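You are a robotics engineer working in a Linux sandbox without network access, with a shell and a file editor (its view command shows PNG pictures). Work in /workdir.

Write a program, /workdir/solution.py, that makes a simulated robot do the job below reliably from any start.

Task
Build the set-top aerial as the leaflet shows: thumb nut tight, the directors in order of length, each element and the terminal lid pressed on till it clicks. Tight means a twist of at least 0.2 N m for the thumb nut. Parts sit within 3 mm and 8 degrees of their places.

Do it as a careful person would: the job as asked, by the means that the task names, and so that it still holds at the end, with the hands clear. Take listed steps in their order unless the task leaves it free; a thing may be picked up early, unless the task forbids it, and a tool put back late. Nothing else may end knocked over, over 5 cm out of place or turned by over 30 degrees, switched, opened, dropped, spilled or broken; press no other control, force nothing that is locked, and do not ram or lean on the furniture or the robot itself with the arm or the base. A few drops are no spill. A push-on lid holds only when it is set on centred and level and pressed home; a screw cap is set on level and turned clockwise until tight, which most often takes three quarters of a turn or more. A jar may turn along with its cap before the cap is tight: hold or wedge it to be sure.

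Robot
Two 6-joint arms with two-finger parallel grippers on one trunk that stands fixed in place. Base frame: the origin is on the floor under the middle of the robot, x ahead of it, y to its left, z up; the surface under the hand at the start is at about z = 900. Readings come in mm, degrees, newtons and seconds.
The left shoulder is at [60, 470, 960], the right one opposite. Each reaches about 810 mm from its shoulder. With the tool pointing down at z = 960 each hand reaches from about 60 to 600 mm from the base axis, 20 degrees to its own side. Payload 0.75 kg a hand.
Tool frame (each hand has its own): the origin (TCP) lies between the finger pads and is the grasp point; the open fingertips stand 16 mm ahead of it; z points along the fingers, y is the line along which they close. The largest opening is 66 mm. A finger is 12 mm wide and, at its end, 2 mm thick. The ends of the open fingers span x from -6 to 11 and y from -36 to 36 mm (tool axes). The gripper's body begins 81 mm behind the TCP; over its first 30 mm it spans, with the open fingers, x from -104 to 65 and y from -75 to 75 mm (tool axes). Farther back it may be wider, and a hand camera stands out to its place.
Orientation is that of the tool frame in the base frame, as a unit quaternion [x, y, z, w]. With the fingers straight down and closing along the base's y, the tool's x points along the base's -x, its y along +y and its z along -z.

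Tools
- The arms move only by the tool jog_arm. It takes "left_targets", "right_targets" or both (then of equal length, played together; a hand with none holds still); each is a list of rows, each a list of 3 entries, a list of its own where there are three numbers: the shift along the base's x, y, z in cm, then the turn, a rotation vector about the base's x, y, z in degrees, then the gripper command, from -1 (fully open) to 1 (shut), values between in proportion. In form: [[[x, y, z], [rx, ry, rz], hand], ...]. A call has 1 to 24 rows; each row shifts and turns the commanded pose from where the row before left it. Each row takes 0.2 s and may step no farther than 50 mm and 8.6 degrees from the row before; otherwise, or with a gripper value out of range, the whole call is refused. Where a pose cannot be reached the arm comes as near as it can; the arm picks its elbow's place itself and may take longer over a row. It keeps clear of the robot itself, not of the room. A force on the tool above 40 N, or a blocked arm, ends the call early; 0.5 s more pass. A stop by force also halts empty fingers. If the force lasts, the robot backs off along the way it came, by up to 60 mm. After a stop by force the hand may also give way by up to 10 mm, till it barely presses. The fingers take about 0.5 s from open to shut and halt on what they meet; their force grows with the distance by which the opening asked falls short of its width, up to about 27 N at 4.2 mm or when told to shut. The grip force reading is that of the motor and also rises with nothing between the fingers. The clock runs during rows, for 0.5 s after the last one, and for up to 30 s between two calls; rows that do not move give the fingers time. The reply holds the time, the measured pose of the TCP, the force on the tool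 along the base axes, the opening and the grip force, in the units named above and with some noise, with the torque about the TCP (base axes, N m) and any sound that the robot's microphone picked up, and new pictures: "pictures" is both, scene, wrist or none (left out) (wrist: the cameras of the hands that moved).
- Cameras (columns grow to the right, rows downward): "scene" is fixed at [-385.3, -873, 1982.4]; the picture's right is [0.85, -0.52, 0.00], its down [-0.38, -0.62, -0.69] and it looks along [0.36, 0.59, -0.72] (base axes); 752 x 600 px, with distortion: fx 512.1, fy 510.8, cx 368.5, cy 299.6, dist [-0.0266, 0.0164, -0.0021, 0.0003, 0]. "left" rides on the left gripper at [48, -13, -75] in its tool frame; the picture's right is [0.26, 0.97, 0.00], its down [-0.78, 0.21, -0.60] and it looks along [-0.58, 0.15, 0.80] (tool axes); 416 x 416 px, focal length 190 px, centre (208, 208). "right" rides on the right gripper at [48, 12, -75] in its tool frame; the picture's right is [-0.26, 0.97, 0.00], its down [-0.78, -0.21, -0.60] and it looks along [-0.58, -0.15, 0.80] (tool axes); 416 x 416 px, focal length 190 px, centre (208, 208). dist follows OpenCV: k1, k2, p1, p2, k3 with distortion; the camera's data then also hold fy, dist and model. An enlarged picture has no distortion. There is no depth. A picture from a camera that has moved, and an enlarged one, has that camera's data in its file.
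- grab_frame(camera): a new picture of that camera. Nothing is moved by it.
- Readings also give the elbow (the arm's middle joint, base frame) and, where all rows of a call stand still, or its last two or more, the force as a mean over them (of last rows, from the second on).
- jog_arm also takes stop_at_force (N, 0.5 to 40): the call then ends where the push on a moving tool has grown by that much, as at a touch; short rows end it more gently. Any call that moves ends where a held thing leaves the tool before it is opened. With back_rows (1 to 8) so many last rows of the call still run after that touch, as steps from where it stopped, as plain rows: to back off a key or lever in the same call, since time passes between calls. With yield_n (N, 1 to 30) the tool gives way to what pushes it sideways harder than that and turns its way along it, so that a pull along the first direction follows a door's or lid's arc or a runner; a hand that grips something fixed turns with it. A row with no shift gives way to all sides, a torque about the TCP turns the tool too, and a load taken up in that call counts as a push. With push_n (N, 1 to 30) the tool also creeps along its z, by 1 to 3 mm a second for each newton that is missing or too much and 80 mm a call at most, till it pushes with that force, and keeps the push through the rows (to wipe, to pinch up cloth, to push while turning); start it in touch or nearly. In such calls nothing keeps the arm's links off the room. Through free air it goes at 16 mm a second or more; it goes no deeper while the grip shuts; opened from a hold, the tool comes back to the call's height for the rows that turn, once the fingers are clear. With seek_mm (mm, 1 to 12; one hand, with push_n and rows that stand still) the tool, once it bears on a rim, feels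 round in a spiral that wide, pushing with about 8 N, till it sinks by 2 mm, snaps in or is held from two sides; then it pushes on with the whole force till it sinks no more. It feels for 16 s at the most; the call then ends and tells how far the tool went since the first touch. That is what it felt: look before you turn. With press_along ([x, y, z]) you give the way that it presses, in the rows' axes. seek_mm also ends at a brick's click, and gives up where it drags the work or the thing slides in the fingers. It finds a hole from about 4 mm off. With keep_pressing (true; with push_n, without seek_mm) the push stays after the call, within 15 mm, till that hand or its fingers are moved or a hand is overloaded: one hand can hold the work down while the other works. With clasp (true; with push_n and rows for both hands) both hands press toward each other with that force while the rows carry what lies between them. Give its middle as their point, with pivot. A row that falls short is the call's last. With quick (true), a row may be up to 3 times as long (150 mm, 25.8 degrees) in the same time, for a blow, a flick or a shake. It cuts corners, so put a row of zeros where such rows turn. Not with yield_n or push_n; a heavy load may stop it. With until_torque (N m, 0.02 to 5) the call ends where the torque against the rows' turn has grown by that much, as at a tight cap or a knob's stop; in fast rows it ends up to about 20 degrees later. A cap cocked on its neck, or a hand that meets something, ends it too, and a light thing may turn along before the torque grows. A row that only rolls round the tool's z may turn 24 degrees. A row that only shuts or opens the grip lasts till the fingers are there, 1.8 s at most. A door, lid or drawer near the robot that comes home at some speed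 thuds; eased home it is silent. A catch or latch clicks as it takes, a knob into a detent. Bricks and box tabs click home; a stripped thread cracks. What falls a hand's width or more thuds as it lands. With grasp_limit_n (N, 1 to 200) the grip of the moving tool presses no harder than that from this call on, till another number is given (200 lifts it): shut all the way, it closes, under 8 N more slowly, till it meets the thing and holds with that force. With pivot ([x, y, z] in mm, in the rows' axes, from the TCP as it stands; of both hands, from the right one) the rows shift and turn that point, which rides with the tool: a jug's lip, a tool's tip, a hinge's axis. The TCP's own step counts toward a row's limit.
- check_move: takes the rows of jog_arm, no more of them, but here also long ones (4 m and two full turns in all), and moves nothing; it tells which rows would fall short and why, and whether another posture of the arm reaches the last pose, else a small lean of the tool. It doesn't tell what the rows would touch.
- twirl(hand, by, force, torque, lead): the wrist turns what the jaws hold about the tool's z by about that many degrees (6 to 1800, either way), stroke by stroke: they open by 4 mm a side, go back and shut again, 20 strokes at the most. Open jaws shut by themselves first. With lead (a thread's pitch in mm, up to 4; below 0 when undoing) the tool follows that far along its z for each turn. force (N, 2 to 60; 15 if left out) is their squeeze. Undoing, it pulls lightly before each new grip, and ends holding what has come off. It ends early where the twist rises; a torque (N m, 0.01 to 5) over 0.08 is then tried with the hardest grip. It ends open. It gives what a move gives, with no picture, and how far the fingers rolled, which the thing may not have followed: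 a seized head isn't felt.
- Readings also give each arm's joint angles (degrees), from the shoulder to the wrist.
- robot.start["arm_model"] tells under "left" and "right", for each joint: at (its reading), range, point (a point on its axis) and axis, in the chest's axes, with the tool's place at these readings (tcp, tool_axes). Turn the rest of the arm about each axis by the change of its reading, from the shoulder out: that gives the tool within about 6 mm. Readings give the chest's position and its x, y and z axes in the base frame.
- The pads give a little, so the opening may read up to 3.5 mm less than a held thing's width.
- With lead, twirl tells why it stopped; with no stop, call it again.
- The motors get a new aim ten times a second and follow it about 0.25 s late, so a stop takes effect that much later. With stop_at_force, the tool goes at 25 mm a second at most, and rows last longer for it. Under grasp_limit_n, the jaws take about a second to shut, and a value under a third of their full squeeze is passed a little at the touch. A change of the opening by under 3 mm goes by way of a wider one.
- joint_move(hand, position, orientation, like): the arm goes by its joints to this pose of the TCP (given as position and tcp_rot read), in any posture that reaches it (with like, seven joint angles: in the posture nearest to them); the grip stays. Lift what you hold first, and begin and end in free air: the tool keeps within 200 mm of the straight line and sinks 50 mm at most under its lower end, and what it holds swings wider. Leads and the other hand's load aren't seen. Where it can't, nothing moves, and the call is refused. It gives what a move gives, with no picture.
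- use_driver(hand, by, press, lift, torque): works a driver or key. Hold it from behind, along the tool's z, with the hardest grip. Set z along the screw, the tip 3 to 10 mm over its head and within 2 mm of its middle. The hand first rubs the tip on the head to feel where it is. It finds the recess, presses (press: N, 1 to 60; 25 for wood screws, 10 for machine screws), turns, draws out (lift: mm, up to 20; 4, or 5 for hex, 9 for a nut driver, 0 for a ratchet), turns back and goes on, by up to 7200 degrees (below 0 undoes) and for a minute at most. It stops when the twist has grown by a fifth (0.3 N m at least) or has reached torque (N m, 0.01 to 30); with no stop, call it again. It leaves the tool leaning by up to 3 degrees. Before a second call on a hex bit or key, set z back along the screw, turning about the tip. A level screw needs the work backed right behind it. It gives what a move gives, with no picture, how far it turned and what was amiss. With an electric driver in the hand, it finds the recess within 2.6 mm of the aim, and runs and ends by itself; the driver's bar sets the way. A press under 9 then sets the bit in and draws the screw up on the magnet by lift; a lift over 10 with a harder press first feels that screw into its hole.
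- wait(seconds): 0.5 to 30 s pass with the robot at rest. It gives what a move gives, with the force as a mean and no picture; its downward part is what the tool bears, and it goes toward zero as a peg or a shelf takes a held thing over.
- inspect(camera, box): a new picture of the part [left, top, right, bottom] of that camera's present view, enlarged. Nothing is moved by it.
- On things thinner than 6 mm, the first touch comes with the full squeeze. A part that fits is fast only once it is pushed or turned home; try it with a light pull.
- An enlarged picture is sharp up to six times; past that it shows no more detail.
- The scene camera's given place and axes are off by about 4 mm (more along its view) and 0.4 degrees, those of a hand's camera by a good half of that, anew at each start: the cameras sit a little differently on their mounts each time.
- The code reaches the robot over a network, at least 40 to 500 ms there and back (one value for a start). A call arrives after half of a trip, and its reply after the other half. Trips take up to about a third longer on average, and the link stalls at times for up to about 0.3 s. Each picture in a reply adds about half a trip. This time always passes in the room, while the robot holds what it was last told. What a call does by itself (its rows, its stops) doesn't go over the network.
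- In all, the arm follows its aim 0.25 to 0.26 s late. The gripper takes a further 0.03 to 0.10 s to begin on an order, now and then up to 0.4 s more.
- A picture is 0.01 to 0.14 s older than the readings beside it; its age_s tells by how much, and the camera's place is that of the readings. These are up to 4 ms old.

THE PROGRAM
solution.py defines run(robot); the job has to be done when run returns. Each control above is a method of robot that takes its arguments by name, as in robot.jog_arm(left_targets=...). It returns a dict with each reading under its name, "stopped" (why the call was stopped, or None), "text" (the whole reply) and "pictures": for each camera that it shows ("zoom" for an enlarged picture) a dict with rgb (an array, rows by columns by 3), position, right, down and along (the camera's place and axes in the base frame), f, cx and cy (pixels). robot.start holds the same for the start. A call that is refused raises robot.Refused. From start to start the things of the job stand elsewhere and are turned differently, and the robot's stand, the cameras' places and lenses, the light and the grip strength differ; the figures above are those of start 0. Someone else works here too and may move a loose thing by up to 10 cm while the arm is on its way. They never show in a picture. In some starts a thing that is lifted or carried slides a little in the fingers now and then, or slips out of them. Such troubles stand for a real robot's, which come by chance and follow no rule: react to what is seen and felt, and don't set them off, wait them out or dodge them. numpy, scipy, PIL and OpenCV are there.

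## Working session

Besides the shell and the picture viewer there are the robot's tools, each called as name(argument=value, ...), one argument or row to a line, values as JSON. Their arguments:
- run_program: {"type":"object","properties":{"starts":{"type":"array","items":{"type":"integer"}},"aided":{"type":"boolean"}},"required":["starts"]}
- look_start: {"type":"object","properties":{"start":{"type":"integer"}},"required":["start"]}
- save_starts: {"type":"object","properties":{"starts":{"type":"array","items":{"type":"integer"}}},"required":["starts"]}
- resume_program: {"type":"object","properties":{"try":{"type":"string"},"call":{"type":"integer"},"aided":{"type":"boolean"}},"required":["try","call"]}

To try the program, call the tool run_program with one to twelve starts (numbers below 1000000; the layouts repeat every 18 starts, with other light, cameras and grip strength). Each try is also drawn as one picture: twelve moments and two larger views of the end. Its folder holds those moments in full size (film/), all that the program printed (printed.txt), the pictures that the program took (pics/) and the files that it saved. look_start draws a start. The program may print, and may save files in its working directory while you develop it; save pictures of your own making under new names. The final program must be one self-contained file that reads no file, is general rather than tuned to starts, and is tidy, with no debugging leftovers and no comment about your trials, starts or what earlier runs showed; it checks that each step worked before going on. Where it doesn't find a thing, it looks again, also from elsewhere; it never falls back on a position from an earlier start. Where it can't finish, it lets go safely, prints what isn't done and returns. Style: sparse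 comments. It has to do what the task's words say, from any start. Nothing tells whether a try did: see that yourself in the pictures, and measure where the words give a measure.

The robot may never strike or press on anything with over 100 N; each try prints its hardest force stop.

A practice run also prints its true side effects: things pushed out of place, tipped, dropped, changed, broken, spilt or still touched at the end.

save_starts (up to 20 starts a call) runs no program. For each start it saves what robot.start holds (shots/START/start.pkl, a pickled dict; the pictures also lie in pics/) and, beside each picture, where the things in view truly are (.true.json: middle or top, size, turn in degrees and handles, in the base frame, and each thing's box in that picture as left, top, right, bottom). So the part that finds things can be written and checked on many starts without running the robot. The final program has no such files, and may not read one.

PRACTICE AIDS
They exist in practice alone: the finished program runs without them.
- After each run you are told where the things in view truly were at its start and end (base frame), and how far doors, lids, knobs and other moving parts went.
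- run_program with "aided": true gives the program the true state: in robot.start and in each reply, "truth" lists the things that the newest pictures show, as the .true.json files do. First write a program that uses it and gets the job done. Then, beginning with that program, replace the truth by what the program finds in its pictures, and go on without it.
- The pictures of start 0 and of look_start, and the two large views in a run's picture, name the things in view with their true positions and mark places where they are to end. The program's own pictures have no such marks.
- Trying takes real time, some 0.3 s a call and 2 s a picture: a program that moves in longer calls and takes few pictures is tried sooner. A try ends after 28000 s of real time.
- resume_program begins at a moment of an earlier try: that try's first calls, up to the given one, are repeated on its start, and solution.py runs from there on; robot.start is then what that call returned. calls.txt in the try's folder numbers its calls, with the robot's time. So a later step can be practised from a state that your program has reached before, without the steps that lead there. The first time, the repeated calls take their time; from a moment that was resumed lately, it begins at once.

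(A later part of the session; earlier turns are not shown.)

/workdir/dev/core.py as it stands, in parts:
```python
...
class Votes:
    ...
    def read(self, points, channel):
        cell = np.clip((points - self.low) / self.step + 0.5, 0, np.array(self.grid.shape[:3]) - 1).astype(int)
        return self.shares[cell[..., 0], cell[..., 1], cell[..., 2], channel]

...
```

View /workdir/runs/031_start152/film.png

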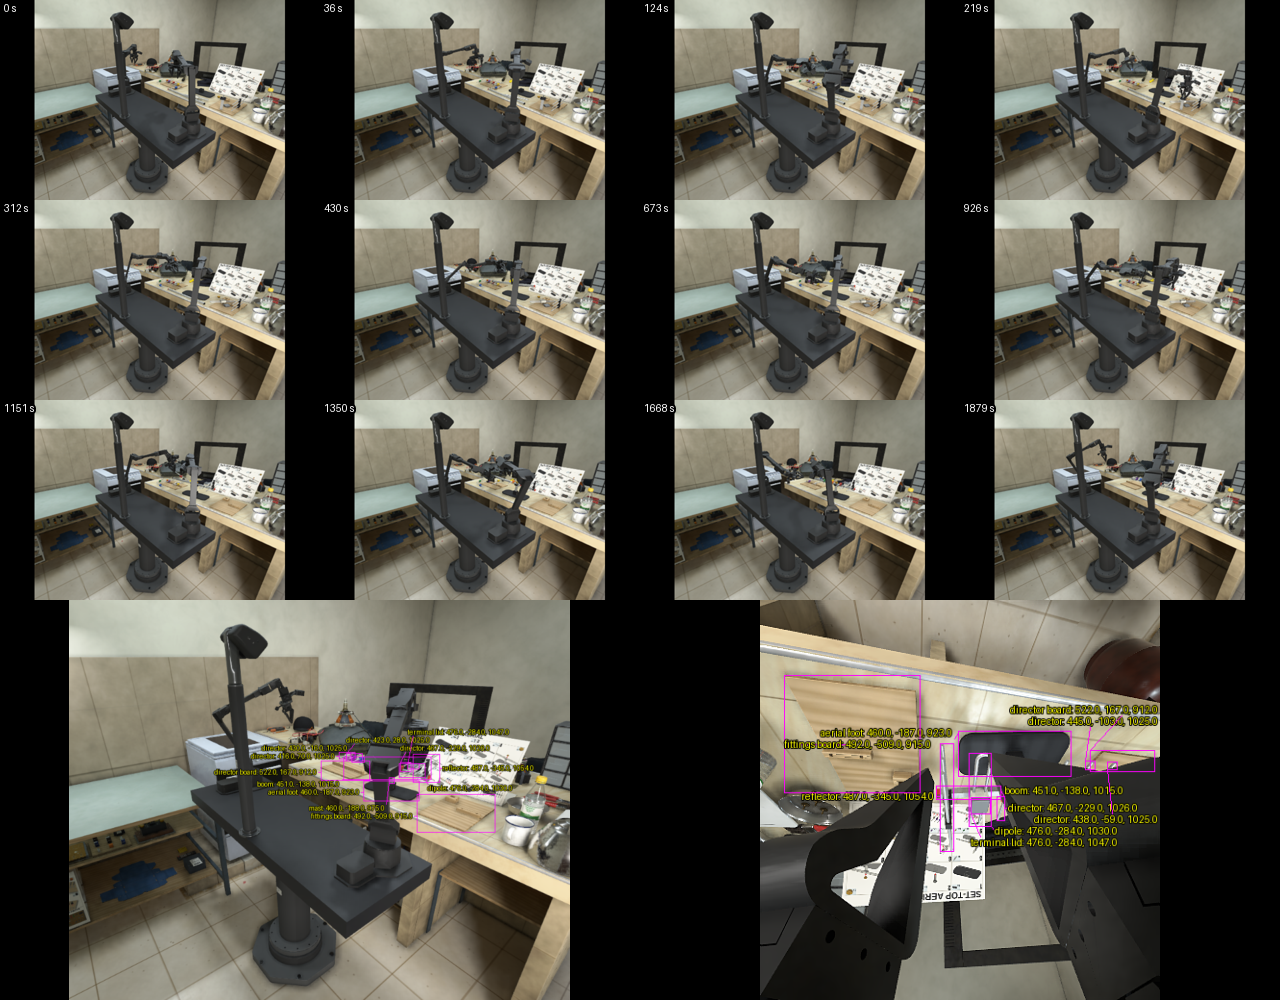

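```bash
cd /workdir; cat src/a_geom.py src/c_view.py src/d_shape.py src/g_calib.py
```

```text
"""Builds the set-top aerial with two arms.

The arms calibrate themselves from their hand cameras, every part is located by fitting
its shape to pictures, and each fitting is watched and checked before the next one.
Units: mm, degrees, newtons.
"""
import contextlib
import copy
import functools
import itertools

import cv2
import numpy as np
from scipy import ndimage
from scipy.sparse.csgraph import dijkstra
from scipy.spatial import ConvexHull, cKDTree
from scipy.spatial.distance import cdist
from scipy.spatial.transform import Rotation

TABLE = 900.0
EX, EY, EZ = np.eye(3)
CHANCE = np.random.default_rng(0)
inv = np.linalg.inv


# ---------------------------------------------------------------- geometry

def norm(v):
    return np.linalg.norm(v, axis=-1)


def unit(v):
    v = np.asarray(v, float)
    return v / np.maximum(norm(v), 1e-9)[..., None]


def rot(vector):
    return Rotation.from_rotvec(np.array(vector, float), degrees=True).as_matrix()


def rotvec(R):
    return Rotation.from_matrix(R[..., :3, :3]).as_rotvec(degrees=True)


def pose(p=(0, 0, 0), R=np.eye(3)):
    T = np.zeros(np.broadcast_shapes(np.shape(p)[:-1], R.shape[:-2]) + (4, 4))
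    T[..., :3, :3], T[..., :3, 3], T[..., 3, 3] = R, p, 1
    return T


def spin(axis, angle):
    """Pose(s) turned about coordinate axis 0, 1 or 2."""
    c, s = np.cos(np.radians(angle)), np.sin(np.radians(angle))
    T = np.zeros(np.shape(angle) + (4, 4)) + np.eye(4)
    i, j = (axis + 1) % 3, (axis + 2) % 3
    T[..., i, i], T[..., i, j], T[..., j, i], T[..., j, j] = c, -s, s, c
    return T


def shift(x=0.0, y=0.0, z=0.0):
    return pose((x, y, z))


def apply(T, points):
    points = np.asarray(points, float)
    if points.ndim == 1:
        return T[..., :3, :3] @ points + T[..., :3, 3]
    return points @ np.swapaxes(T[..., :3, :3], -1, -2) + T[..., None, :3, 3]


def nudged(T, step):
    return pose(T[:3, 3] + step[..., :3], rot(step[..., 3:]) @ T[:3, :3])


def offset(A, B):
    """Shift and turn, in the parent's axes, that lead from pose B to pose A."""
    turn = rotvec(A[..., :3, :3] @ np.swapaxes(B[..., :3, :3], -1, -2))
    return np.concatenate([A[..., :3, 3] - B[..., :3, 3], turn], -1)


def angle(a, b):
    return np.degrees(np.arccos(np.clip(np.sum(unit(a) * unit(b), -1), -1, 1)))


def heading(v):
    return np.degrees(np.arctan2(v[..., 1], v[..., 0]))


def swing(a, b):
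    """The shortest rotation that takes direction a to direction b."""
    return rot(unit(np.cross(a, b)) * angle(a, b))


def levelled(T, height):
    return pose((*T[:2, 3], height), swing(T[:3, 2], EZ) @ T[:3, :3])


# ---------------------------------------------------------------- kinematics

UPPER_ARM, FOREARM, HAND_LENGTH = (60.0, 0.0, 300.0), 300.0, 199.8


def forward(q, base, side):
    """Poses of the elbow, the wrist and the tool."""
    q = np.asarray(q, float)
    elbow = base @ spin(2, -side * q[..., 0]) @ spin(1, q[..., 1]) @ pose(UPPER_ARM)
    wrist = elbow @ spin(1, q[..., 2]) @ shift(z=FOREARM) @ spin(2, -side * q[..., 3])
    tool = wrist @ spin(1, q[..., 4]) @ spin(2, -side * q[..., 5]) @ shift(z=HAND_LENGTH)
    return elbow, wrist, tool


def inverse(T, base, side):
    """Joint angles for tool pose(s); the arm is stretched out where it is too short."""
    T = inv(base) @ T
    w = T[..., :3, 3] - HAND_LENGTH * T[..., :3, 2]
    upper = norm(UPPER_ARM)
    kink = np.degrees(np.arctan2(UPPER_ARM[0], UPPER_ARM[2]))
    c = (np.sum(w * w, -1) - upper ** 2 - FOREARM ** 2) / (2 * upper * FOREARM)
    bend = np.arccos(np.clip(c, -1, 1))
    lean = np.degrees(np.arctan2(norm(w[..., :2]), w[..., 2])
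                      - np.arctan2(FOREARM * np.sin(bend), upper + FOREARM * np.cos(bend)))
    yaw, bend = heading(w), np.degrees(bend)
    M = spin(1, -lean - bend) @ spin(2, -yaw) @ T
    roll = heading(M[..., :2, 2])
    pitch = np.degrees(np.arccos(np.clip(M[..., 2, 2], -1, 1)))
    twist = np.degrees(np.arctan2(M[..., 2, 1], -M[..., 2, 0]))
    return np.stack([-side * yaw, lean - kink, bend + kink, -side * roll, pitch, -side * twist], -1)


# ---------------------------------------------------------------- pictures

PAD = np.array([(-1.6, 0, 16), (8.6, 0, 16), (-12.8, 3.05, -15), (14.2, 3.05, -15), (0, 6, -15)])
FINGER = np.array([(-1.6, 0, 16), (8.6, 0, 16), (-1.6, 2, 16), (8.6, 2, 16)] + [
    (s * x, y, z) for s in (-1, 1) for x, y, z in [(21.5, 6.5, -50), (22, 26, -42), (22, 29, -55), (17, 8, -72), (17, 27, -72)]])
TONE_AXES = np.float32([(1 / 3, 1 / 3, 1 / 3), (1, 0, -1), (-0.5, 1, -0.5)])
PAINTS = {  # usual tone, and how far it varies
    "red": (-0.6, 0.55, -0.31, 0.75, 0.25, 0.12), "orange": (-0.45, 0.72, -0.04, 0.7, 0.33, 0.08),
    "yellow": (-0.4, 0.74, 0.27, 0.7, 0.33, 0.13), "green": (-0.6, -0.25, 0.36, 0.75, 0.22, 0.18),
    "blue": (-0.5, -0.87, -0.11, 0.7, 0.4, 0.09), "purple": (-0.5, -0.36, -0.4, 0.7, 0.18, 0.18),
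    "white": (-0.05, -0.17, -0.03, 0.7, 0.07, 0.05), "metal": (0.05, -0.22, -0.04, 0.7, 0.1, 0.05),
    "grey": (-0.33, -0.24, -0.045, 0.5, 0.08, 0.05), "slate": (-0.95, -0.24, -0.05, 0.45, 0.1, 0.06),
    "black": (-1.25, -0.2, -0.04, 0.65, 0.14, 0.06), "brass": (-0.35, 0.72, 0.21, 0.8, 0.35, 0.12),
    "tube": (-0.15, -0.14, -0.03, 0.65, 0.16, 0.05), "wood": (-0.15, 0.18, -0.01, 0.6, 0.12, 0.06),
    "warm": (-0.3, 0.85, 0.1, 0.9, 0.45, 0.45), "cool": (-0.5, -0.85, 0, 0.9, 0.35, 0.45),
    "table": (-0.1, 0.02, 0, 0.6, 0.11, 0.05)}


def contrast(a, b):
    return np.sqrt((a - b) ** 2 @ np.float32([1, 4, 4]))


def likeness(tone, paint):
    return 1 / (1 + np.sum(((tone - paint[..., :3]) / paint[..., 3:]) ** 2, -1) ** 2)


def both_fingers(corners, opening):
    return [(corners + (0, opening / 2, 0)) * (1, side, 1) for side in (-1, 1)]


class View:
    """A hand camera's picture. Its pose follows the arm's calibration."""

    def __init__(self, arm, picture):
        self.arm, self.rgb, self.f = arm, picture["rgb"], picture["f"]
        self.centre = np.array([picture["cx"], picture["cy"]])
        self.size = np.array(self.rgb.shape[1::-1])
        arm.motors = inverse(camera_pose(picture) @ inv(arm.given_mount), pose(arm.shoulder), arm.side)
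        self.motors = {a: a.motors for a in arm.rig.arms}
        self.widths = {a: a.width for a in arm.rig.arms}
        self.tones = {}
        self.update()
        self.mask_fingers(1.0 if arm.errors.any() else 4.0)

    def mask_fingers(self, margin):
        blocked = np.zeros(self.rgb.shape[:2], np.uint8)
        for corners in both_fingers(FINGER, self.widths[self.arm]):
            corners = (corners[:, None] + margin * np.r_[np.eye(3), -np.eye(3)]).reshape(-1, 3)
            self.paint(blocked, apply(self.tools[self.arm], corners))
        self.clear = blocked == 0

    def tone(self, uv, blur=0.5):
        """Logarithmic lightness, warmth and greenness, relative to the table's."""
        level = int(max(np.log2(blur) + 1, 0))
        if level not in self.tones:
            tone = np.log(self.rgb.astype(np.float32) + 25) @ TONE_AXES.T
            self.tones[level] = cv2.GaussianBlur(tone, (0, 0), 0.5 * 2 ** level)
        return sample(self.tones[level], uv) - self.arm.table_tone

    def likeness(self, paint):
        self.tone(self.centre)
        scaling = np.c_[np.eye(3), -paint[:3] - self.arm.table_tone] / paint[3:, None]
        return 1 / (1 + cv2.transform(cv2.transform(self.tones[0], scaling) ** 2, np.ones((1, 3))) ** 2)

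    def update(self):
        self.tools = {arm: arm.fk(motors + arm.errors[:6]) for arm, motors in self.motors.items()}
        self.pose = self.tools[self.arm] @ self.arm.mount
        self.eye = self.pose[:3, 3]

    def depth(self, points):
        return (points - self.eye) @ self.pose[:3, 2]

    def project(self, points):
        local = (points - self.eye) @ self.pose[:3, :3]
        return self.centre + self.f * local[..., :2] / np.maximum(local[..., 2:], 1.0)

    def local_rays(self, uv):
        xy = (uv - self.centre) / self.f
        return unit(np.concatenate([xy, np.ones_like(xy[..., :1])], -1))

    def rays(self, uv):
        return self.local_rays(uv) @ self.pose[:3, :3].T

    def paint(self, mask, points, value=1):
        outline = cv2.convexHull(np.clip(self.project(points) - 0.5, -3e4, 3e4).astype(np.float32))
        cv2.fillConvexPoly(mask, np.round(outline * 4).astype(np.int32), value, shift=2)

    def sees(self, uv, border=2):
        inside = np.all((uv > border) & (uv < self.size - border), -1)
        cell = np.clip(uv, 0, self.size - 1).astype(int)
        return inside & self.clear[cell[..., 1], cell[..., 0]]


def sample(image, uv):
    """Bilinear reading of an image at continuous picture coordinates."""
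    flat = (uv.reshape(-1, 2) - 0.5).astype(np.float32)
    grid = np.resize(flat, (len(flat) // 1024 + 1, 1024, 2))
    values = cv2.remap(image, grid, None, cv2.INTER_LINEAR, borderMode=cv2.BORDER_REPLICATE)
    return values.reshape((-1,) + image.shape[2:])[:len(flat)].reshape(uv.shape[:-1] + image.shape[2:])


# ---------------------------------------------------------------- shapes

CONTOUR, RIM, ROD, CREASE = 1.0, 0.9, 0.7, 0.4


def block(*sides):
    """Corners of a box; each side is a centred length or a span."""
    return np.array(list(itertools.product(*[(-s / 2, s / 2) if np.isscalar(s) else s for s in sides])), float)


def ring(radius, count, *heights, start=0.0):
    turns = np.radians(start + np.arange(count) * 360 / count)
    return np.array([(radius * np.cos(t), radius * np.sin(t), z) for z in heights for t in turns])


def frame(width, depth, z, x=0.0):
    return np.array([(x + i * width / 2, j * depth / 2, z) for i, j in ((1, 1), (-1, 1), (-1, -1), (1, -1))])


def between(a, b, step):
    count = max(1, int(norm(b - a) / step + 0.47))
    return a + (b - a) * (np.arange(count)[:, None] + 0.5) / count


def thinned(points, step):
    return points[np.unique(np.floor(points / step), axis=0, return_index=True)[1]]


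class Shape:
    """Convex solids (paint, corners, edge rounding), rods (paint, end, end, radius) and level rims of holes."""

    def __init__(self, solids, rods=(), rims=(), step=2.5):
        self.step, self.planes, self.corners, edges, skin = step, [], [], [], []
        for paint, corners, rounding in solids:
            hull = self.add_solid(paint, corners, skin)
            normals, creases = hull.equations[:, :3], {}
            for face, neighbours in enumerate(hull.neighbors):
                for other in neighbours[normals[neighbours] @ normals[face] < 0.995]:
                    creases[tuple(np.intersect1d(hull.simplices[face], hull.simplices[other]))] = normals[[face, other]]
            for (i, j), (m, n) in sorted(creases.items()):
                inset = rounding * (m + n) / (1 + m @ n)
                edges += [(p - inset, unit(corners[j] - corners[i]), m, n, rounding, PAINTS[paint])
                          for p in between(corners[i], corners[j], step)]
        for paint, a, b, radius in rods:
            a, b = np.array(a, float), np.array(b, float)
            section = ring(radius, 8, 0) @ swing(EZ, b - a).T
            self.add_solid(paint, np.r_[a + section, b + section], skin)
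            edges += [(p, unit(b - a), 0 * a, 0 * a, radius, PAINTS[paint]) for p in between(a, b, 1.5 * step)]
        for rim in rims:
            edges += [(p, unit(b - a), EZ, EZ, 0, PAINTS[solids[0][0]])
                      for a, b in zip(rim, np.roll(rim, 1, 0)) for p in between(a, b, 2)]
        self.planes, self.corners = np.array(self.planes), np.concatenate(self.corners)
        edges = [np.array(column, float) for column in zip(*edges)]
        self.edges = self.uncovered(edges, edges[4])
        self.skin, self.normals, self.paints = self.uncovered([np.concatenate(column) for column in zip(*skin)])
        self.low, self.high = self.corners.min(0), self.corners.max(0)
        self.cloud = thinned(np.r_[self.corners, self.edges[0], self.skin], step + 1)
        self.balls = np.pad(thinned(np.r_[self.corners, self.edges[0]], 9), ((0, 0), (0, 1)), constant_values=0.5)

    def add_solid(self, paint, corners, skin):
        hull, chance = ConvexHull(corners), np.random.default_rng(0)
        self.planes.append(np.resize(np.unique(hull.equations.round(5) + 0, axis=0), (26, 4)))
        self.corners.append(corners)
        triangles = corners[hull.simplices]
        areas = np.cumsum(norm(np.cross(triangles[:, 1] - triangles[:, 0], triangles[:, 2] - triangles[:, 0]))) / 2
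        faces = np.searchsorted(areas, np.arange(0, areas[-1], 1.5 * self.step ** 2))
        points = np.einsum("nk,nki->ni", chance.dirichlet((1, 1, 1), len(faces)), triangles[faces])
        skin.append((points + 0.1 * hull.equations[faces, :3], hull.equations[faces, :3], [PAINTS[paint]] * len(faces)))
        return hull

    def uncovered(self, columns, depth=0):
        free = self.distance(columns[0]) > -0.05 - depth
        return [column[free] for column in columns]

    def heights(self, points):
        flat = self.planes.reshape(-1, 4)
        return (points @ flat[:, :3].T + flat[:, 3]).reshape(points.shape[:-1] + self.planes.shape[:2])

    def distance(self, points):
        return self.heights(points).max(-1).min(-1)

    def hides(self, points, eye, grow=-0.5):
        """Which lines of sight from the eye to the points cross the shape."""
        start, end = self.heights(points) - grow, self.heights(eye) - grow
        cut = start / (start - end + 1e-9)
        enter = np.where(start > 0, np.where(end > 0, 2, cut), 0).max(-1)
        return (enter < np.where((end > 0) & (start <= 0), cut, 1).min(-1)).any(-1)

    def outline(self, eye):
        """Edge points as seen from the eye(s), their directions, and their kinds, which are also their weights."""
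        points, along, m, n, radius, _ = self.edges
        sight = unit(eye[..., None, :] - points)
        a, b, bend = np.sum(m * sight, -1), np.sum(n * sight, -1), np.sum(m * n, -1)
        across = unit(np.cross(along, sight))
        outward = np.where(np.sum(across * (m + n), -1) < 0, -1, 1)[..., None]
        kind = np.select([norm(m) + 0 * a == 0, a * b <= 0, np.minimum(a, b) < 0.2, bend > 0.999, bend < 0.75],
                         [ROD, CONTOUR, 0, RIM, CREASE])
        bulge = np.select([kind[..., None] == ROD, kind[..., None] == CONTOUR], [sight, across * outward], unit(m + n))
        return points + radius[:, None] * bulge, along * outward, kind


# ---------------------------------------------------------------- calibration

def match_views(views):
    """Rays to the same detail in two views: (view, view, ray, ray) in the cameras' axes."""
    sift, matcher, details = cv2.SIFT_create(contrastThreshold=0.012), cv2.BFMatcher(), []
    for view in views:
        spots, looks = sift.detectAndCompute(cv2.cvtColor(view.rgb, cv2.COLOR_RGB2GRAY), view.clear.astype(np.uint8))
        details.append((view.local_rays(np.array([s.pt for s in spots]).reshape(-1, 2) + 0.25), looks))
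    found = []
    for i, j in itertools.combinations(range(len(views)), 2):
        if min(len(details[i][0]), len(details[j][0])) < 20:
            continue
        pairs = np.array([(a.queryIdx, a.trainIdx) for a, b in matcher.knnMatch(details[i][1], details[j][1], k=2)
                          if a.distance < 0.72 * b.distance], int).reshape(-1, 2)
        found.append((np.full(len(pairs), i), np.full(len(pairs), j),
                      details[i][0][pairs[:, 0]], details[j][0][pairs[:, 1]]))
    return [np.concatenate(column) for column in zip(*found)]


def intersect(views, first, second, ray1, ray2):
    """Where pairs of rays meet, by what angle (in pixels) they miss, and the sine of their parallax."""
    poses = np.array([v.pose for v in views])
    a, b = np.einsum("nij,nj->ni", poses[first, :3, :3], ray1), np.einsum("nij,nj->ni", poses[second, :3, :3], ray2)
    base, normal = poses[second, :3, 3] - poses[first, :3, 3], np.cross(a, b)
    miss = np.sum(base * normal, 1) / np.sqrt(norm(np.cross(base, a)) ** 2 + norm(np.cross(base, b)) ** 2 + 1)
    s, t = (np.sum(np.cross(base, r) * normal, 1) / np.maximum(norm(normal) ** 2, 1e-9) for r in (b, a))
    points = poses[first, :3, 3] + (a * s[:, None] + base + b * t[:, None]) / 2
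    return points, miss * views[0].f, norm(normal) * (np.minimum(s, t) > 60)


def balance(arm, views):
    spots = np.array(list(itertools.product(range(300, 620, 8), range(-600, 500, 8), [TABLE])))
    tones = np.concatenate([v.tone(v.project(spots))[v.sees(v.project(spots)) & (norm(spots - v.eye) < 500)]
                            for v in views if v.arm is arm]) + arm.table_tone
    arm.table_tone = np.median(tones[tones[:, 0] > np.percentile(tones[:, 0], 15)], 0)


class Calibration:
    """Finds both arms' errors from the fingers, from details seen in several views, and from the parts."""

    SPREAD = np.tile([0.5, 0.3, 0.3, 3, 3, 3, 0.2, 0.2, 0.3, 0.2, 0.2, 0.2, 8, 2.5, 0.6, 0.12, 0.45], 2)
    STEP = 0.01

    def __init__(self, arms, views):
        self.arms = arms
        for arm in arms:
            self.locate_camera(arm, [v for v in views if v.arm is arm])
        self.expected, self.certainty = self.errors, np.diag(self.SPREAD ** -2)
        self.align(views)
        for arm in arms:
            balance(arm, views)

    @property
    def errors(self):
        return np.concatenate([arm.errors for arm in self.arms])

    def adopt(self, errors, views):
        for arm, own in zip(self.arms, errors.reshape(2, -1)):
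            arm.errors = own.copy()
        for view in views:
            view.update()

    def locate_camera(self, arm, views):
        balance(arm, views)
        shape = Shape([("black", corners, 0) for corners in both_fingers(PAD, FULL_OPENING)], step=1.5)
        shape.edges = [column[shape.edges[0][:, 2] > PAD[:, 2].min()] for column in shape.edges]
        for view in views:
            view.clear[:] = True
        tries = [Body("pads", shape, pose(start), arm) for start in [*block(5, 5, 5), *ring(5, 4, 0)]]
        for pads in tries:
            fit([pads], views[::2], reaches=(5, 2.5, 1), leeway=(4, 4, 4, 0.02, 0.02, 0.02))
        arm.errors[6:9] = -max(tries, key=lambda pads: pads.support).local[:3, 3]
        for view in views:
            view.update()
            view.mask_fingers(1.5)

    def varied(self, measure, views):
        """A measure's values as each error in turn is changed by a small step."""
        errors, values = self.errors, []
        for step in self.STEP * np.eye(len(errors)):
            self.adopt(errors + step, views)
            values.append(measure())
        self.adopt(errors, views)
        return np.array(values)

    def align(self, views):
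        def misses():
            return intersect(views, *matches)[1]

        matches = match_views(views)
        for tolerance in (12, 8, 5, 3, 2, 1.5, 1, 1, 0.7, 0.7, 0.5, 0.5):
            close = np.abs(misses()) < 5 * max(tolerance, 1)
            matches = [column[close] for column in matches]
            miss, change = misses(), (self.varied(misses, views) - misses()) / self.STEP
            weight = 1 / (1 + (miss / tolerance) ** 2) ** 2 / tolerance ** 2
            H, g = (change * weight) @ change.T, -change @ (weight * miss)
            step = np.linalg.solve(self.certainty + H, self.certainty @ (self.expected - self.errors) + g)
            self.adopt(self.errors + step, views)
        self.expected, self.certainty = self.errors, self.certainty + H / 2

    def adjust(self, bodies, views, grounded=()):
        """Explains by the errors why views had to slide when the bodies were fitted; returns the new certainty."""
        def sightings():
            return np.array([inv(trace.view.pose) @ trace.body.pose_in(trace.view) for _, trace in traces])

        n, size = len(self.SPREAD), len(self.SPREAD) + 6 * len(bodies)
        traces = [(i, t) for i, body in enumerate(bodies) for t in body.traces if support([t], 20) > 0.3]
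        if not traces:
            return self.certainty
        places = np.array([trace.body.local for _, trace in traces])
        moved = (places @ inv(sightings()) @ self.varied(sightings, views)).reshape(-1, 4, 4)
        motions = offset(moved, np.tile(places, (n, 1, 1))).reshape(n, -1, 6).transpose(1, 2, 0) / self.STEP
        sums = np.zeros((len(traces), size + 1, size + 1))
        for (i, trace), motion, total in zip(traces, motions, sums):
            gap, weight, change = trace.errors(0.4)
            rows = np.c_[change[:, :6] @ motion, change[:, :6], -gap - change[:, 6:] @ trace.slide]
            k = np.r_[:n, n + 6 * i:n + 6 * i + 6, size]
            total[np.ix_(k, k)] = rows.T @ (rows * weight[:, None]) / max(1, weight.sum() * 0.15 ** 2)
        known = np.eye(size + 1) * 0.01
        known[:n, :n], known[:n, size] = self.certainty, self.certainty @ (self.errors - self.expected)
        for body in grounded:
            k = n + 6 * bodies.index(body) + np.arange(2, 5)
            known[k, k], known[k, size] = 10, 10 * offset(body.local, levelled(body.local, TABLE))[2:5]
        step = np.r_[np.zeros(size), 1]
        for tolerance in (40, 20, 10, 6, 5, 5):
            trust = 1 / (1 + sums @ step @ step / tolerance ** 2) ** 2
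            H = known + np.tensordot(trust, sums, 1)
            step[:size] = -np.linalg.solve(H[:size, :size], H[:size, size])
        self.adopt(self.errors + step[:n], views)
        for body, move in zip(bodies, step[n:size].reshape(-1, 6)):
            body.local = nudged(body.local, move * (not body.holder))
        return inv(inv(H[:size, :size])[:n, :n])

    def refine(self, bodies, views, grounded):
        """Adjusts errors and bodies together. The grounded bodies lie flat on the table."""
        for reaches in ((9, 3), (4, 2), (2,)):
            for body in bodies:
                others = [other for other in bodies if other is not body]
                fit([body], sharpest(views, body.middle, 9), others, reaches, search=len(reaches) > 1)
            certainty = self.adjust(bodies, views, grounded)
        self.expected, self.certainty = self.errors, 0.85 * np.diag(self.SPREAD ** -2) + 0.15 * certainty

    def learn(self, body):
        """Every good sighting of a part in several views improves the calibration a little."""
        if body.support > 0.4 and len(body.traces) > 1:
            self.certainty = self.adjust([body], [trace.view for trace in body.traces])
            self.expected = self.errors
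```

```bash
cd /workdir; cat src/i_room.py src/j_grasp.py; awk 'length>130 {print FILENAME": "FNR": "length}' src/*.py; cat dev/drive.py; python -m pyflakes dev/core.py
```

```text
# ---------------------------------------------------------------- keeping clear

FINGER_BALLS = np.array([(x, y + radius, z, radius) for xs, y, z, radius in [
    ((-0.5, 3.5, 7.5), 0, 15, 1.2), ((-1.5, 3, 7.7), 0.3, 10.5, 2.1), ((-2.8, 2.5, 7.7), 0.8, 4.5, 3),
    ((-3.5, 7.5), 1.7, -4, 4.4), ((-6.5, 7.5), 3, -16, 6.2), ((-9.5, 9.5), 4.5, -31, 8.5),
    ((-11, 11), 6.3, -48, 11), ((-8, 8), 7, -68, 11)] for x in xs])
PALM_BALLS = np.array([(x, y, -94, 18) for x in (-15, 15) for y in (-62, -33, 33, 62)] + [
    (0, 0, -112, 36), (0, 0, -150, 38), (0, 0, -195, 45), (-45, 0, -120, 33), (-75, 0, -120, 34), (45, 0, -92, 27)])
PLATFORM_FRONT, PLATFORM_TOP = 160.0, 930.0
FAR = 45.0


def hand_balls(opening):
    """Balls (x, y, z, radius) that fill the hand, in the tool frame."""
    finger = FINGER_BALLS + (0, opening / 2, 0, 0)
    return np.r_[finger, finger * (1, -1, 1, 1), PALM_BALLS]


def placed(T, balls):
    centres = apply(T, balls[:, :3])
    return np.concatenate([centres, np.broadcast_to(balls[:, 3:], centres.shape[:-1] + (1,))], -1)


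def arm_balls(arm, q, cargo):
    """The balls that ride with the tool, then those of the arm's links, for joint angles q."""
    elbow, wrist, tool = forward(q, arm.base, arm.side)
    link = np.outer(np.arange(-300, -40, 50), (0, 0, 1, 0)) + (0, 0, 0, 42)
    return np.concatenate([placed(tool, cargo), placed(wrist, link), placed(elbow, link[2:] - (60, 0, 0, 0))], -2)


def cargo_of(arm):
    held = placed(arm.held.local, arm.held.shape.balls) if arm.held else np.zeros((0, 4))
    return np.r_[hand_balls(max(arm.width, arm.opening)), held]


def gaps(balls, others):
    """Each ball's distance to the nearest of the others."""
    flat = balls.reshape(-1, 4)
    return ((cdist(flat[:, :3], others[:, :3]) - others[:, 3]).min(1) - flat[:, 3]).reshape(balls.shape[:-1])


class Room:
    """The table's front edge, and the distance to everything on the table that is no part of the job."""

    STEP, HEIGHT = 10, 250

    def __init__(self, ground, edge, bodies, views):
        self.edge, skip = edge, self.STEP // ground.STEP
        grid, taken = ground.grid[::skip, ::skip], ground.covered(edge, bodies, 30)[::skip, ::skip]
        taken = ndimage.binary_fill_holes(ndimage.grey_closing(taken.astype(np.uint8), 6))
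        heights = taken * np.minimum(80 + 25 * ndimage.distance_transform_edt(taken), self.HEIGHT)
        for cap in self.bottle_caps(views):
            heights[norm(grid[..., :2] - cap[:2]) < 36] = cap[2] + 15 - TABLE
        self.field = ndimage.distance_transform_edt(np.arange(0, 350, self.STEP) >= heights[..., None], self.STEP) - 3

    def bottle_caps(self, views):
        """A clear bottle shows only as a coloured cap that hangs in the air."""
        low, high = np.r_[WORK_LOW[:2], TABLE + 140], np.r_[620, WORK_HIGH[1], TABLE + self.HEIGHT]
        votes = Votes(views, [PAINTS["warm"], PAINTS["cool"]], low, high, 8)
        sure = (votes.shares.sum(-1) > 0.55) & (votes.witnesses > 2)
        labels, _ = ndimage.label(sure, np.ones((3, 3, 3)))
        return [votes.grid[box][sure[box]].mean(0) for box in ndimage.find_objects(labels) if sure[box].sum() > 30]

    def inset(self, points):
        """How far points lie behind the table's front edge."""
        return (points - self.edge[:3, 3]) @ self.edge[:3, 0]

    def clutter(self, points):
        cells = np.moveaxis(points - np.r_[WORK_LOW[:2], TABLE], -1, 0) / self.STEP
        platform = np.maximum(points[..., 0] - PLATFORM_FRONT, points[..., 2] - PLATFORM_TOP)
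        pole = norm(points[..., :2]) - 80
        return np.minimum.reduce([ndimage.map_coordinates(self.field, cells, order=1, mode="nearest"), platform, pole])


class Obstacles:
    """The room, some bodies and some balls, as they stand at one moment."""

    def __init__(self, room, bodies, balls=()):
        self.room, self.balls = room, balls
        self.solids = [(body.shape, inv(body.pose)) for body in bodies]
        skins = [apply(body.pose, body.shape.cloud) for body in bodies]
        self.owners = np.repeat(np.arange(len(skins)), [len(skin) for skin in skins])
        self.tree = cKDTree(np.concatenate(skins))

    def from_bodies(self, points):
        distance, nearest = self.tree.query(points, distance_upper_bound=2 * FAR, eps=0.05)
        close = np.nonzero(distance < 8)[0]
        owners = self.owners[nearest[close]]
        for owner in np.unique(owners):
            (shape, back), index = self.solids[owner], close[owners == owner]
            distance[index] = shape.distance(apply(back, points[index]))
        return distance

    def clearance(self, balls, floor=TABLE):
        """Each ball's distance to the nearest obstacle."""
        flat = balls.reshape(-1, 4)
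        points = flat[:, :3]
        free = np.minimum.reduce([self.from_bodies(points), self.room.clutter(points) - 6, points[:, 2] - floor])
        free -= flat[:, 3]
        if len(self.balls):
            near = np.all((points > self.balls[:, :3].min(0) - 140) & (points < self.balls[:, :3].max(0) + 140), 1)
            free[near] = np.minimum(free[near], gaps(flat[near], self.balls))
        return np.minimum(free, FAR).reshape(balls.shape[:-1])

    def spare(self, arm, tools, cargo):
        """The clearance of each tool pose beyond a margin that grows with bulk; it is -1 where things touch."""
        spare, reached = np.full(tools.shape[:-2], -99.0), arm.margin(tools) > -4
        if reached.any():
            balls = arm_balls(arm, arm.ik(tools[reached]), cargo)
            clearance, wanted = self.clearance(balls), np.minimum(0.35 * balls[..., 3], 7)
            short = np.minimum(clearance, 0) + np.clip(clearance / wanted, 0, 1) - 1
            spare[reached] = np.maximum(clearance - wanted, short).min(-1)
        return spare


class Route:
    """Joint angles to pass through, so that the arm and what it holds stay clear on the way to a goal."""

    MARGIN = 22.0
    LEVERS = np.array([1, 1, 0.8, 0.4, 0.4, 0.3])

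    def __init__(self, arm, goal, obstacles):
        self.arm, self.obstacles, self.cargo = arm, obstacles, cargo_of(arm)
        self.ends = np.array([arm.q, arm.ik(goal)])
        self.end_balls = arm_balls(arm, self.ends, self.cargo)
        self.end_clearance = obstacles.clearance(self.end_balls)
        self.end_inset = obstacles.room.inset(arm.fk(self.ends)[:, :3, 3]).min()

    def free(self, q, growth):
        balls = arm_balls(self.arm, q, self.cargo)
        away = norm(balls[:, None, :, :3] - self.end_balls[..., :3])
        wanted = np.minimum((0.8 * self.end_clearance - 1.5 + growth * away).min(1), self.MARGIN)
        wanted = np.minimum(wanted, (self.end_clearance - 1 + growth * away).min(1))
        over_table = self.obstacles.room.inset(balls[:, 0, :3]) > min(self.end_inset - 15, 50)
        return np.all(self.obstacles.clearance(balls) >= wanted, 1) & (over_table | (not self.arm.held))

    def passable(self, a, b, growth):
        rough = arm_balls(self.arm, np.linspace(a, b, 6), self.cargo[::3])
        steps = np.linspace(a, b, 3 + int(norm(np.diff(rough, axis=0)).sum(0).max() / 9))[1:-1]
        return self.free(steps[::6], growth).all() and self.free(steps, growth).all()

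    def stations(self, count):
        """Places to pass through: above and behind both ends, and scattered between them."""
        tools = self.arm.fk(self.ends)
        near = [self.arm.ik(shift(z=up) @ tools @ shift(z=-back))
                for up, back in ((30, 0), (70, 0), (120, 0), (170, 0), (0, 40), (0, 90), (60, 60))]
        near += [self.ends - (0, lean, -bend, 0, 0, 0) for lean, bend in ((10, 0), (22, 0), (15, 15), (30, 20))]
        near = np.concatenate(near)
        a, b = near[CHANCE.integers(len(near), size=(2, count))]
        scatter = CHANCE.normal(size=(count, 6)) / self.LEVERS * CHANCE.uniform(0, 5 + count / 30, (count, 1))
        q = np.r_[near, a + (b - a) * np.clip(CHANCE.uniform(-0.7, 1.2, (count, 6)), 0, 1) + scatter]
        return q[np.all((q > JOINT_LOW + 3) & (q < JOINT_HIGH - 3), 1)]

    def find(self):
        if self.passable(*self.ends, 0.15):
            return self.ends[1:]
        for count, growth in ((60, 0.15), (250, 0.08), (500, 0.03)):
            nodes = self.stations(count)
            nodes = np.r_[self.ends, nodes[self.free(nodes, growth)]]
            lengths = cdist(nodes * self.LEVERS, nodes * self.LEVERS) + 12
            for _ in range(count):
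                before = dijkstra(lengths, indices=0, return_predecessors=True)[1]
                chain = [1]
                while chain[0] > 0:
                    chain.insert(0, before[chain[0]])
                if chain[0] < 0:
                    break
                legs = (leg for leg in zip(chain, chain[1:]) if not self.passable(*nodes[list(leg)], growth))
                blocked = next(legs, None)
                if blocked is None:
                    return nodes[chain[1:]]
                lengths[blocked] = lengths[blocked[::-1]] = np.inf
                lengths[list(blocked)] += 3
        raise NoWay(f"no free way for the {self.arm.name} arm")


# ---------------------------------------------------------------- grasps

FINGERTIP = np.array([3.2, 0, 16])
HAND_OVER = 3.0  # the cost of passing a part to the other hand


def grasps_at(centre, closing, width, tilts, cost=0.0, firm=True, depth=5.0, approach=-EZ):
    """Tool poses that close on a point; a firm grasp is one with which the part can be seated."""
    for tilt, y in itertools.product(tilts, (closing, -closing)):
        z = rot(tilt * closing) @ approach
        yield pose(centre, np.c_[np.cross(y, z), y, z]) @ pose(depth * EZ - FINGERTIP), width, cost, firm


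def rod_grasps(centre, width, rolls):
    for roll in rolls:
        turned = rot(roll * EY)
        yield from grasps_at(centre, turned @ EX, width, np.sign(centre[1]) * np.array([20, 0, -20, -35, -50]),
                             cost=abs(centre[1]) / 100, firm=False, approach=-turned @ EZ)


def list_grasps(name):
    above, below = np.arange(-70, 71, 10), np.arange(90, 271, 15)
    if name == "foot":
        yield from grasps_at((0, 0, 33), EX, 37.9, above, depth=9)
        yield from grasps_at((0, 0, 33), EY, 31.8, above, depth=9)
    elif name == "mast":
        yield from grasps_at((0, 0, 95), EY, 23.8, above, depth=6.5)
        yield from grasps_at((0, 0, 92), EX, 39.7, above, 0.7)
        for closing, width in ((EX, 19.6), (EY, 13.6)):
            yield from grasps_at((0, 0, 68), closing, width, (-90, -75, 75, 90), 0.3)
            yield from grasps_at((0, 0, 25), closing, width, range(60, 301, 15), 0.5, firm=False)
    elif name == "boom":
        for x in (-80, -45, -12, 10, 45, 80):
            for roll in (0, 90, 180, 270):
                turned = rot(roll * EX)
                yield from grasps_at((x, 0, 7.5) + 2.5 * turned @ EZ, turned @ EY, 15, above[1::1 + (roll > 0)],
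                                     abs(x + 5) / 40, firm=abs(x) < 20 and not roll, depth=6, approach=-turned @ EZ)
    elif name == "nut":
        for closing in ring(1, 12, 0, start=15)[:6]:
            yield from grasps_at((0, 0, 10), closing, 24.8, range(-45, 46, 15))
            yield from grasps_at((0, 0, 12), closing, 24.8, range(-30, 31, 15), 1.0, depth=2)
            yield from grasps_at((0, 0, 9), closing, 24.8, range(90, 271, 30), firm=False, depth=3)
    elif name == "lid":
        for closing, width in ((EX, 33.8), (EY, 43.8)):
            yield from grasps_at((0, 0, 6.5), closing, width, above, depth=4)
            yield from grasps_at((0, 0, 3.5), closing, width, below, firm=False, depth=4)
    elif name == "reflector":
        yield from grasps_at((0, 0, 55), EX, 11.8, above, 0.3, depth=7)
        yield from grasps_at((0, 0, 38), EX, 11.8, above, depth=7)
        yield from grasps_at((0, 0, 49), EY, 17.6, (-105, -90, -75, -60, 60, 75, 90, 105), 0.5, depth=3)
        for y in (-80, -45, 45, 80):
            yield from rod_grasps((0, y, 63), 6, [0])
    elif name == "dipole":
        yield from grasps_at((0, 0, 14), EX, 32, above, depth=7)
        yield from grasps_at((0, 0, 12), EX, 32, below, firm=False)
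        for y in (-85, -50, 50, 85):
            yield from rod_grasps((0, y, 8.2), 27, (0, 180))
            yield from rod_grasps((11, y, 8.2), 5, (60, 90, 120))
            yield from rod_grasps((-11, y, 8.2), 5, (-60, -90, -120))
    else:
        yield from grasps_at((0, 0, 8.5), EX, 18, above)
        yield from grasps_at((0, 0, 5), EX, 18, below, firm=False)
        for y in (40, DIRECTORS[name] / 2 - 16):
            for side in (-1, 1):
                yield from rod_grasps((0, side * y, 7), 5, range(0, 360, 45))


@functools.cache
class Grasps:
    """The ways to hold a part, and which two of them leave room for each other."""

    def __init__(self, name, shape):
        usable = [grasp for grasp in list_grasps(name) if self.clears(shape, *grasp[:2])]
        self.tools, self.widths, self.costs, self.firm = map(np.array, zip(*usable))
        self.balls = np.array([self.bulk(tool, width) for tool, width in zip(self.tools, self.widths)])

    @staticmethod
    def clears(shape, tool, width):
        way = tool @ pose(np.outer((0, 10, 22, 35), -EZ))
        balls = np.r_[placed(tool[None], hand_balls(width + 4)), placed(way, hand_balls(width + SLACK))]
        return np.all(shape.distance(balls[..., :3]) > balls[..., 3])

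    @staticmethod
    def bulk(tool, width):
        balls = hand_balls(width + SLACK / 2)
        return placed(tool, balls[(balls[:, 3] > 4) | (np.arange(len(balls)) % 2 == 0)] * (1, 1, 1, 1.2) + (0, 0, 0, 2))

    def apart_from(self, balls):
        return gaps(self.balls, balls).min(1) > 0

    def apart(self):
        return np.array([self.apart_from(balls) for balls in self.balls])

    def relayed(self, costs):
        """Costs by arm and grasp, where the part may change hands up to twice on the way."""
        for _ in range(2):
            costs = np.minimum(costs, HAND_OVER + np.where(self.apart, (costs + self.costs)[::-1, None], np.inf).min(-1))
        return costs


def strain(arm, tools, leeway=0.0):
    """The cost of working in these poses: it grows near the joints' limits and with the hand's tilt."""
    margin = arm.margin(tools) + leeway
    return np.where(margin > 0, 1.5 * np.exp(-np.abs(margin) / 8) + 0.7 * (1 + tools[..., 2, 2]), np.inf)


def access(arm, tools, widths, obstacles, rise, leeway=0.0):
    """The cost of coming to these poses with open fingers and of rising from them, or the other way round."""
    cost = strain(arm, tools, leeway) + strain(arm, shift(z=rise) @ tools, leeway)
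    widths, tolerance = np.broadcast_to(widths, tools.shape[:-2]), 0.8 + leeway
    for width in np.unique(widths[np.isfinite(cost)]):
        chosen, spare = (widths == width) & np.isfinite(cost), np.full(cost.shape, FAR)
        for up, back in ((0, 0), (0, 14), (0, 35), (rise / 2, 0), (rise, 0)):
            live = chosen & (spare > -tolerance)
            hand = hand_balls(min(width + SLACK * (up == 0), FULL_OPENING))
            spare[live] = np.minimum(spare[live], obstacles.spare(arm, shift(z=up) @ tools[live] @ shift(z=-back), hand))
        cost += np.where(spare > -tolerance, 2 * np.exp(-np.abs(spare) / 2) + 7 * np.maximum(-spare, 0), np.inf)
    return cost / 2
src/l_handle.py: 196: 135
src/n_build.py: 202: 133
"""development wrapper: logging, truth comparison, checkpoints"""
import os; os.environ['OMP_NUM_THREADS']=os.environ['OPENBLAS_NUM_THREADS']='1'
import sys,time,pickle,traceback,resource,json
from core import *
import core
from rec import Rec
cv2.setNumThreads(1)
np.set_printoptions(precision=1,suppress=True,linewidth=200)
NM={'aerial foot':'foot','thumb nut':'nut','terminal lid':'lid','lid':'cap'}; LEN={v:k for k,v in DIRECTORS.items()}
def tname(t): return LEN.get(int(max(t['size'])),'?') if t['name']=='director' else NM.get(t['name'],t['name'])
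def ps(T): return 'None' if T is None else f'({T[0,3]:.1f} {T[1,3]:.1f} {T[2,3]:.1f} y{heading(T[:3,0]):.0f} t{angle(T[:3,2],EZ):.1f})'
def short(a):
    if isinstance(a,(Body,Arm)): return a.name
    if isinstance(a,np.ndarray): return ps(a) if a.shape==(4,4) else str(a) if a.size<7 else f'<{a.shape}>'
    if isinstance(a,View): return f'v{getattr(a,"n","")}'
    if isinstance(a,(list,tuple)): return '['+' '.join(map(short,a[:5]))+']'
    if isinstance(a,float): return f'{a:.2f}'
    return getattr(a,'__name__',str(a))[:30]
LOGGED='survey locate examine grip close_on feel hand_over meeting fetch carry put_down move_aside withdraw persist choose_site clear slide set_foot track review find_aerial watch line_up lower press insert press_again twist twist_home tighten rest'.split()
def state(b):
    return dict(arms=[{k:(getattr(a,k) if k!='held' else a.held and a.held.name) for k in('errors','slack','command','opening','held','taken','held_width','table_tone')} for a in b.arms],
      bodies={n:(x.local,x.support) for n,x in b.bodies.items()},room=b.room,fitted=[x.name for x in b.fitted],tight=b.tight,clicks=b.clicks,cal=b.calibration and (b.calibration.expected,b.calibration.certainty))
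def restore(b,s):
    for n,(l,su) in s['bodies'].items(): b.bodies[n].local,b.bodies[n].support=l,su
    for a,d in zip(b.arms,s['arms']):
        a.__dict__.update(d); a.errors=np.r_[a.errors,0,0][:17]
        if a.held: a.held=b.bodies[a.held]; a.held.holder=a; a.taken=d.get('taken',a.held.local)
    c=b.calibration=Calibration.__new__(Calibration); c.arms=b.arms; c.expected,c.certainty=s.get('cal') or (c.errors,25*np.diag(c.SPREAD**-2))
    b.room,b.tight,b.clicks=s['room'],s['tight'],s.get('clicks',sum(n in CLICKING for n in s['fitted'])); b.fitted=[b.bodies[n] for n in s['fitted']]
def instrument(cls,P,truth=lambda b:'',ck=None,names=LOGGED,case=None):
    depth=[0]
    def wrap(name):
        f=getattr(cls,name)
        def g(self,*a,**k):
            quiet=name in('feel','track','twist','rest','meeting','watch'); t=time.process_time()
            if name=='persist' and depth[0]==0 and ck: ck(self,'_'.join(map(short,a)))
            head=' '*depth[0]+name+' '+' '.join(map(short,a))
            if not quiet: P('>'+head)
            if case and name in('feel','track','examine','locate','grip'): case(self,name,a)
            depth[0]+=1
            try: r=f(self,*a,**k)
            except Trouble as e: P('!'+head,'::',e); raise
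            finally: depth[0]-=1
            b=next((x for x in a if isinstance(x,Body)),None); t=time.process_time()-t
            info=f'{ps(b.pose)} s{b.support:.2f} {truth(b)}' if b is not None and b.local is not None and name in('feel','track','examine','watch','lower','press','grip','put_down','insert') else ''
            if info or r is not None or t>2 or quiet: P('<'+head,'->',short(r) if r is not None else '',info,f'{t:.0f}s'*(t>2))
            if name=='survey':
                for b in self.bodies.values(): P('  =',b.name,ps(b.local),f'{b.support:.2f}',truth(b))
            return r
        g.__name__=name; setattr(cls,name,g)
    for n in names:
        if hasattr(cls,n): wrap(n)
LIMIT=4000
def drive(robot,resume=None,until=None):
    if resume and ' ' in resume:
        resume=min(resume.split(),key=lambda f:sum(norm(np.subtract(pickle.load(open(f,'rb'))['last'][k],robot.start[k])) for k in('left_position','right_position')))
    s=pickle.load(open(resume,'rb')) if resume else None
    r=Rec(robot,s['n'] if s else 0,s and s['last']); known={}
    if s: r.start={**s['start'],**{k:v for k,v in r.last.items() if k not in('pictures','arm_model')}}
    first=s['start'] if s else dict(robot.start); pickle.dump(first,open('start.pkl','wb'))
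    def truth(b):
        if b.name not in known or b.local is None: return ''
        t,n=known[b.name]; c=np.array([*t['centre'][:2],np.mean(t['foot_top_z'])])
        return f"[true{'' if n==r.n else ' old'} d{b.middle-c} y{t['yaw']:.0f} t{t['tilt']:.1f}]"
    call=Rig.call
    def logged(self,c,**k):
        try: return call(self,c,**k)
        finally:
            for t in self.state.pop('truth',None) or (): known[tname(t)]=t,r.n
    Rig.call=logged
    init=View.__init__
    def vinit(self,arm,p): init(self,arm,p); self.n=p.get('call')
    View.__init__=vinit
    class Stop(Exception): pass
    def ck(b,label):
        if label.startswith(('mend','rest','<','locate')): return
        pickle.dump({**state(b),'n':r.n,'last':{k:v for k,v in r.last.items() if k!='pictures'},'start':first},open(f'ck_{r.n}_{label}.pkl','wb'))
        r.P(f'== {label} call {r.n} time {b.state["time"]:.0f} real {time.time()-r.t0:.0f} cpu {time.process_time():.0f}')
        if until and label.endswith(until): raise Stop
    cases=open('cases.pkl','wb')
    def case(b,name,a):
        pickle.dump((r.n,name,[x.name if hasattr(x,'name') else [v.n for v in x] if isinstance(x,list) else x for x in a],{**state(b),'room':None},{k:v for k,v in r.last.items() if k not in('pictures','arm_model','text')},dict(known)),cases); cases.flush()
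        if time.time()-r.t0>LIMIT: print('CUT'); raise Stop
    instrument(Builder,r.P,truth,ck,case=case)
    if s:
        Builder.survey=lambda self:(restore(self,s),[setattr(x,'support',max(x.support,.5)) for x in self.bodies.values()])
        if 'set_foot' not in resume: Builder.set_foot=lambda self:'tighten' in resume and self.tighten()
    said=[]; core.print=lambda t:(r.P('PRINT',t),said.append(t))
    try: core.run(r)
    except Stop: pass
    except Exception: r.P(traceback.format_exc()); print(traceback.format_exc()[-900:])
    print(len(said),'prints:',' | '.join(t.replace('Trying again: ','') for t in list(dict.fromkeys(said))[-4:])[-300:])
    print(f'calls {r.n} real {time.time()-r.t0:.0f} cpu {time.process_time():.0f} mem {resource.getrusage(0).ru_maxrss>>10}')
python3.13: No module named pyflakes
```

```bash
cd /workdir; cat dev/rec.py; cat dev/build.py; sed -n 196p src/l_handle.py; sed -n 202p src/n_build.py; awk 'length>120' dev/core.py | wc -l; python - <<'E'
import ast,re,collections
src=open('/workdir/dev/core.py').read()
t=ast.parse(src)
names=collections.Counter(re.findall(r'[A-Za-z_]\w*',src))
for n in ast.walk(t):
    if isinstance(n,(ast.FunctionDef,ast.ClassDef)) and names[n.name]<2: print('unused def',n.name)
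    if isinstance(n,ast.Name) and isinstance(n.ctx,ast.Store) and names[n.id]<2: print('unused name',n.id,n.lineno)
    if isinstance(n,ast.Attribute) and isinstance(n.ctx,ast.Store) and names[n.attr]<2: print('unused attr',n.attr,n.lineno)
    if isinstance(n,ast.alias) and names[(n.asname or n.name).split('.')[0]]<2: print('unused import',n.name)
for f in ast.walk(t):
    if isinstance(f,ast.FunctionDef):
        loads={x.id for x in ast.walk(f) if isinstance(x,ast.Name) and isinstance(x.ctx,ast.Load)}
        st={x.id for x in ast.walk(f) if isinstance(x,ast.Name) and isinstance(x.ctx,ast.Store)}|{a.arg for a in f.args.args}
        u=st-loads-{'_','self'}
        if u: print(f.name,u)
E
free -m; df -h /workdir | tail -1
```

```text
import os,time,pickle,cv2,fcntl,ctypes,gc,numpy as np
LIBC=ctypes.CDLL('libc.so.6'); LOCKS=[open(f'/tmp/slot{i}','a') for i in range(2)]; T0=[0]
def release():
    if time.process_time()-T0[0]>1: gc.collect(); LIBC.malloc_trim(0)
    for f in LOCKS: fcntl.flock(f,fcntl.LOCK_UN)
def acquire():
    T0[0]=time.process_time()
        for f in LOCKS:
            try: return fcntl.flock(f,fcntl.LOCK_EX|fcntl.LOCK_NB)
            except OSError: pass
        LIBC.usleep(100000)
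class Rec:
    def __init__(s,robot,n=0,last=None):
        s.r=robot; s.n=n; s.last=dict(last or {}); s.last.update(robot.start); s.log=open('log.txt','w'); os.makedirs('rec',exist_ok=True); s.t0=time.time()
        s.start=robot.start; s.Refused=robot.Refused; s.tag=''; s.calls=open('calls.pkl','wb')
    def P(s,*a): print(*a,file=s.log,flush=True)
    def __getattr__(s,name):
        def f(**k):
            t=time.time(); release()
            try: r=getattr(s.r,name)(**k)
            except s.Refused as e:
                s.P('REFUSED',name,e); raise
            s.n+=1; acquire()
            s.last.update({a:b for a,b in r.items() if a!='pictures' and 'times;' not in a})
            for cam,p in (r.get('pictures') or {}).items():
                d={a:b for a,b in p.items() if a!='rgb'}; d['cam']=k.get('camera',cam); d['state']={a:b for a,b in s.last.items() if a not in('pictures','text','arm_model')}; d['tag']=s.tag
                cv2.imwrite(f'rec/{s.n:04d}_{d["cam"]}.png',p['rgb'][...,::-1]); pickle.dump(d,open(f'rec/{s.n:04d}_{d["cam"]}.pkl','wb')); p['call']=s.n
            pickle.dump((s.n,name,k,{'real':time.time()-t,**{a:b for a,b in r.items() if a!='pictures'}}),s.calls); s.calls.flush()
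            extra=[l for l in r['text'].split('\n') if not l.startswith(('left_','right_','chest','time','left joints','right joints','stop','taken')) and 'times;' not in l]
            hs=[h for h in('left','right') if h+'_targets' in k or k.get('hand')==h]
            info=' '.join(f"{h[0].upper()} {r[h+'_position']} F{r[h+'_contact_force']} w{r[h+'_width']}/{r[h+'_gripper_force']}" for h in hs if h+'_position' in r).replace(', ',' ')
            opt={a:(np.round(b,2).tolist() if not isinstance(b,(str,bool)) else b) for a,b in k.items() if not a.endswith('targets') and a not in('box','camera','hand','pictures')}
            s.P(f'#{s.n}',name[:4],k.get('camera',''),info,opt or '',(r.get('stopped') or '')[:90],extra or '')
            return r
        return f
import glob,sys
def build():
    s=''.join(open(f).read() for f in sorted(glob.glob('/workdir/src/[a-z]_*.py')))
    open('/workdir/dev/core.py','w').write(s); return s
if __name__=='__main__': build()
        there += (np.minimum((there + (grasps.costs + onward)[:, None]).min((0, 2)), 12) + (20 / self.elbow_room(body, spots)) ** 2 * 6
        return not body.holder and body.local is not None and norm(offset(body.pose, self.seat(body))[:3]) < 30 and self.review(body)
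16
unused def run
               total        used        free      shared  buff/cache   available
Mem:            3984         428        2780          13        1042        3556
Swap:              0           0           0
/dev/vda        252G   13G   69G  15% /
```

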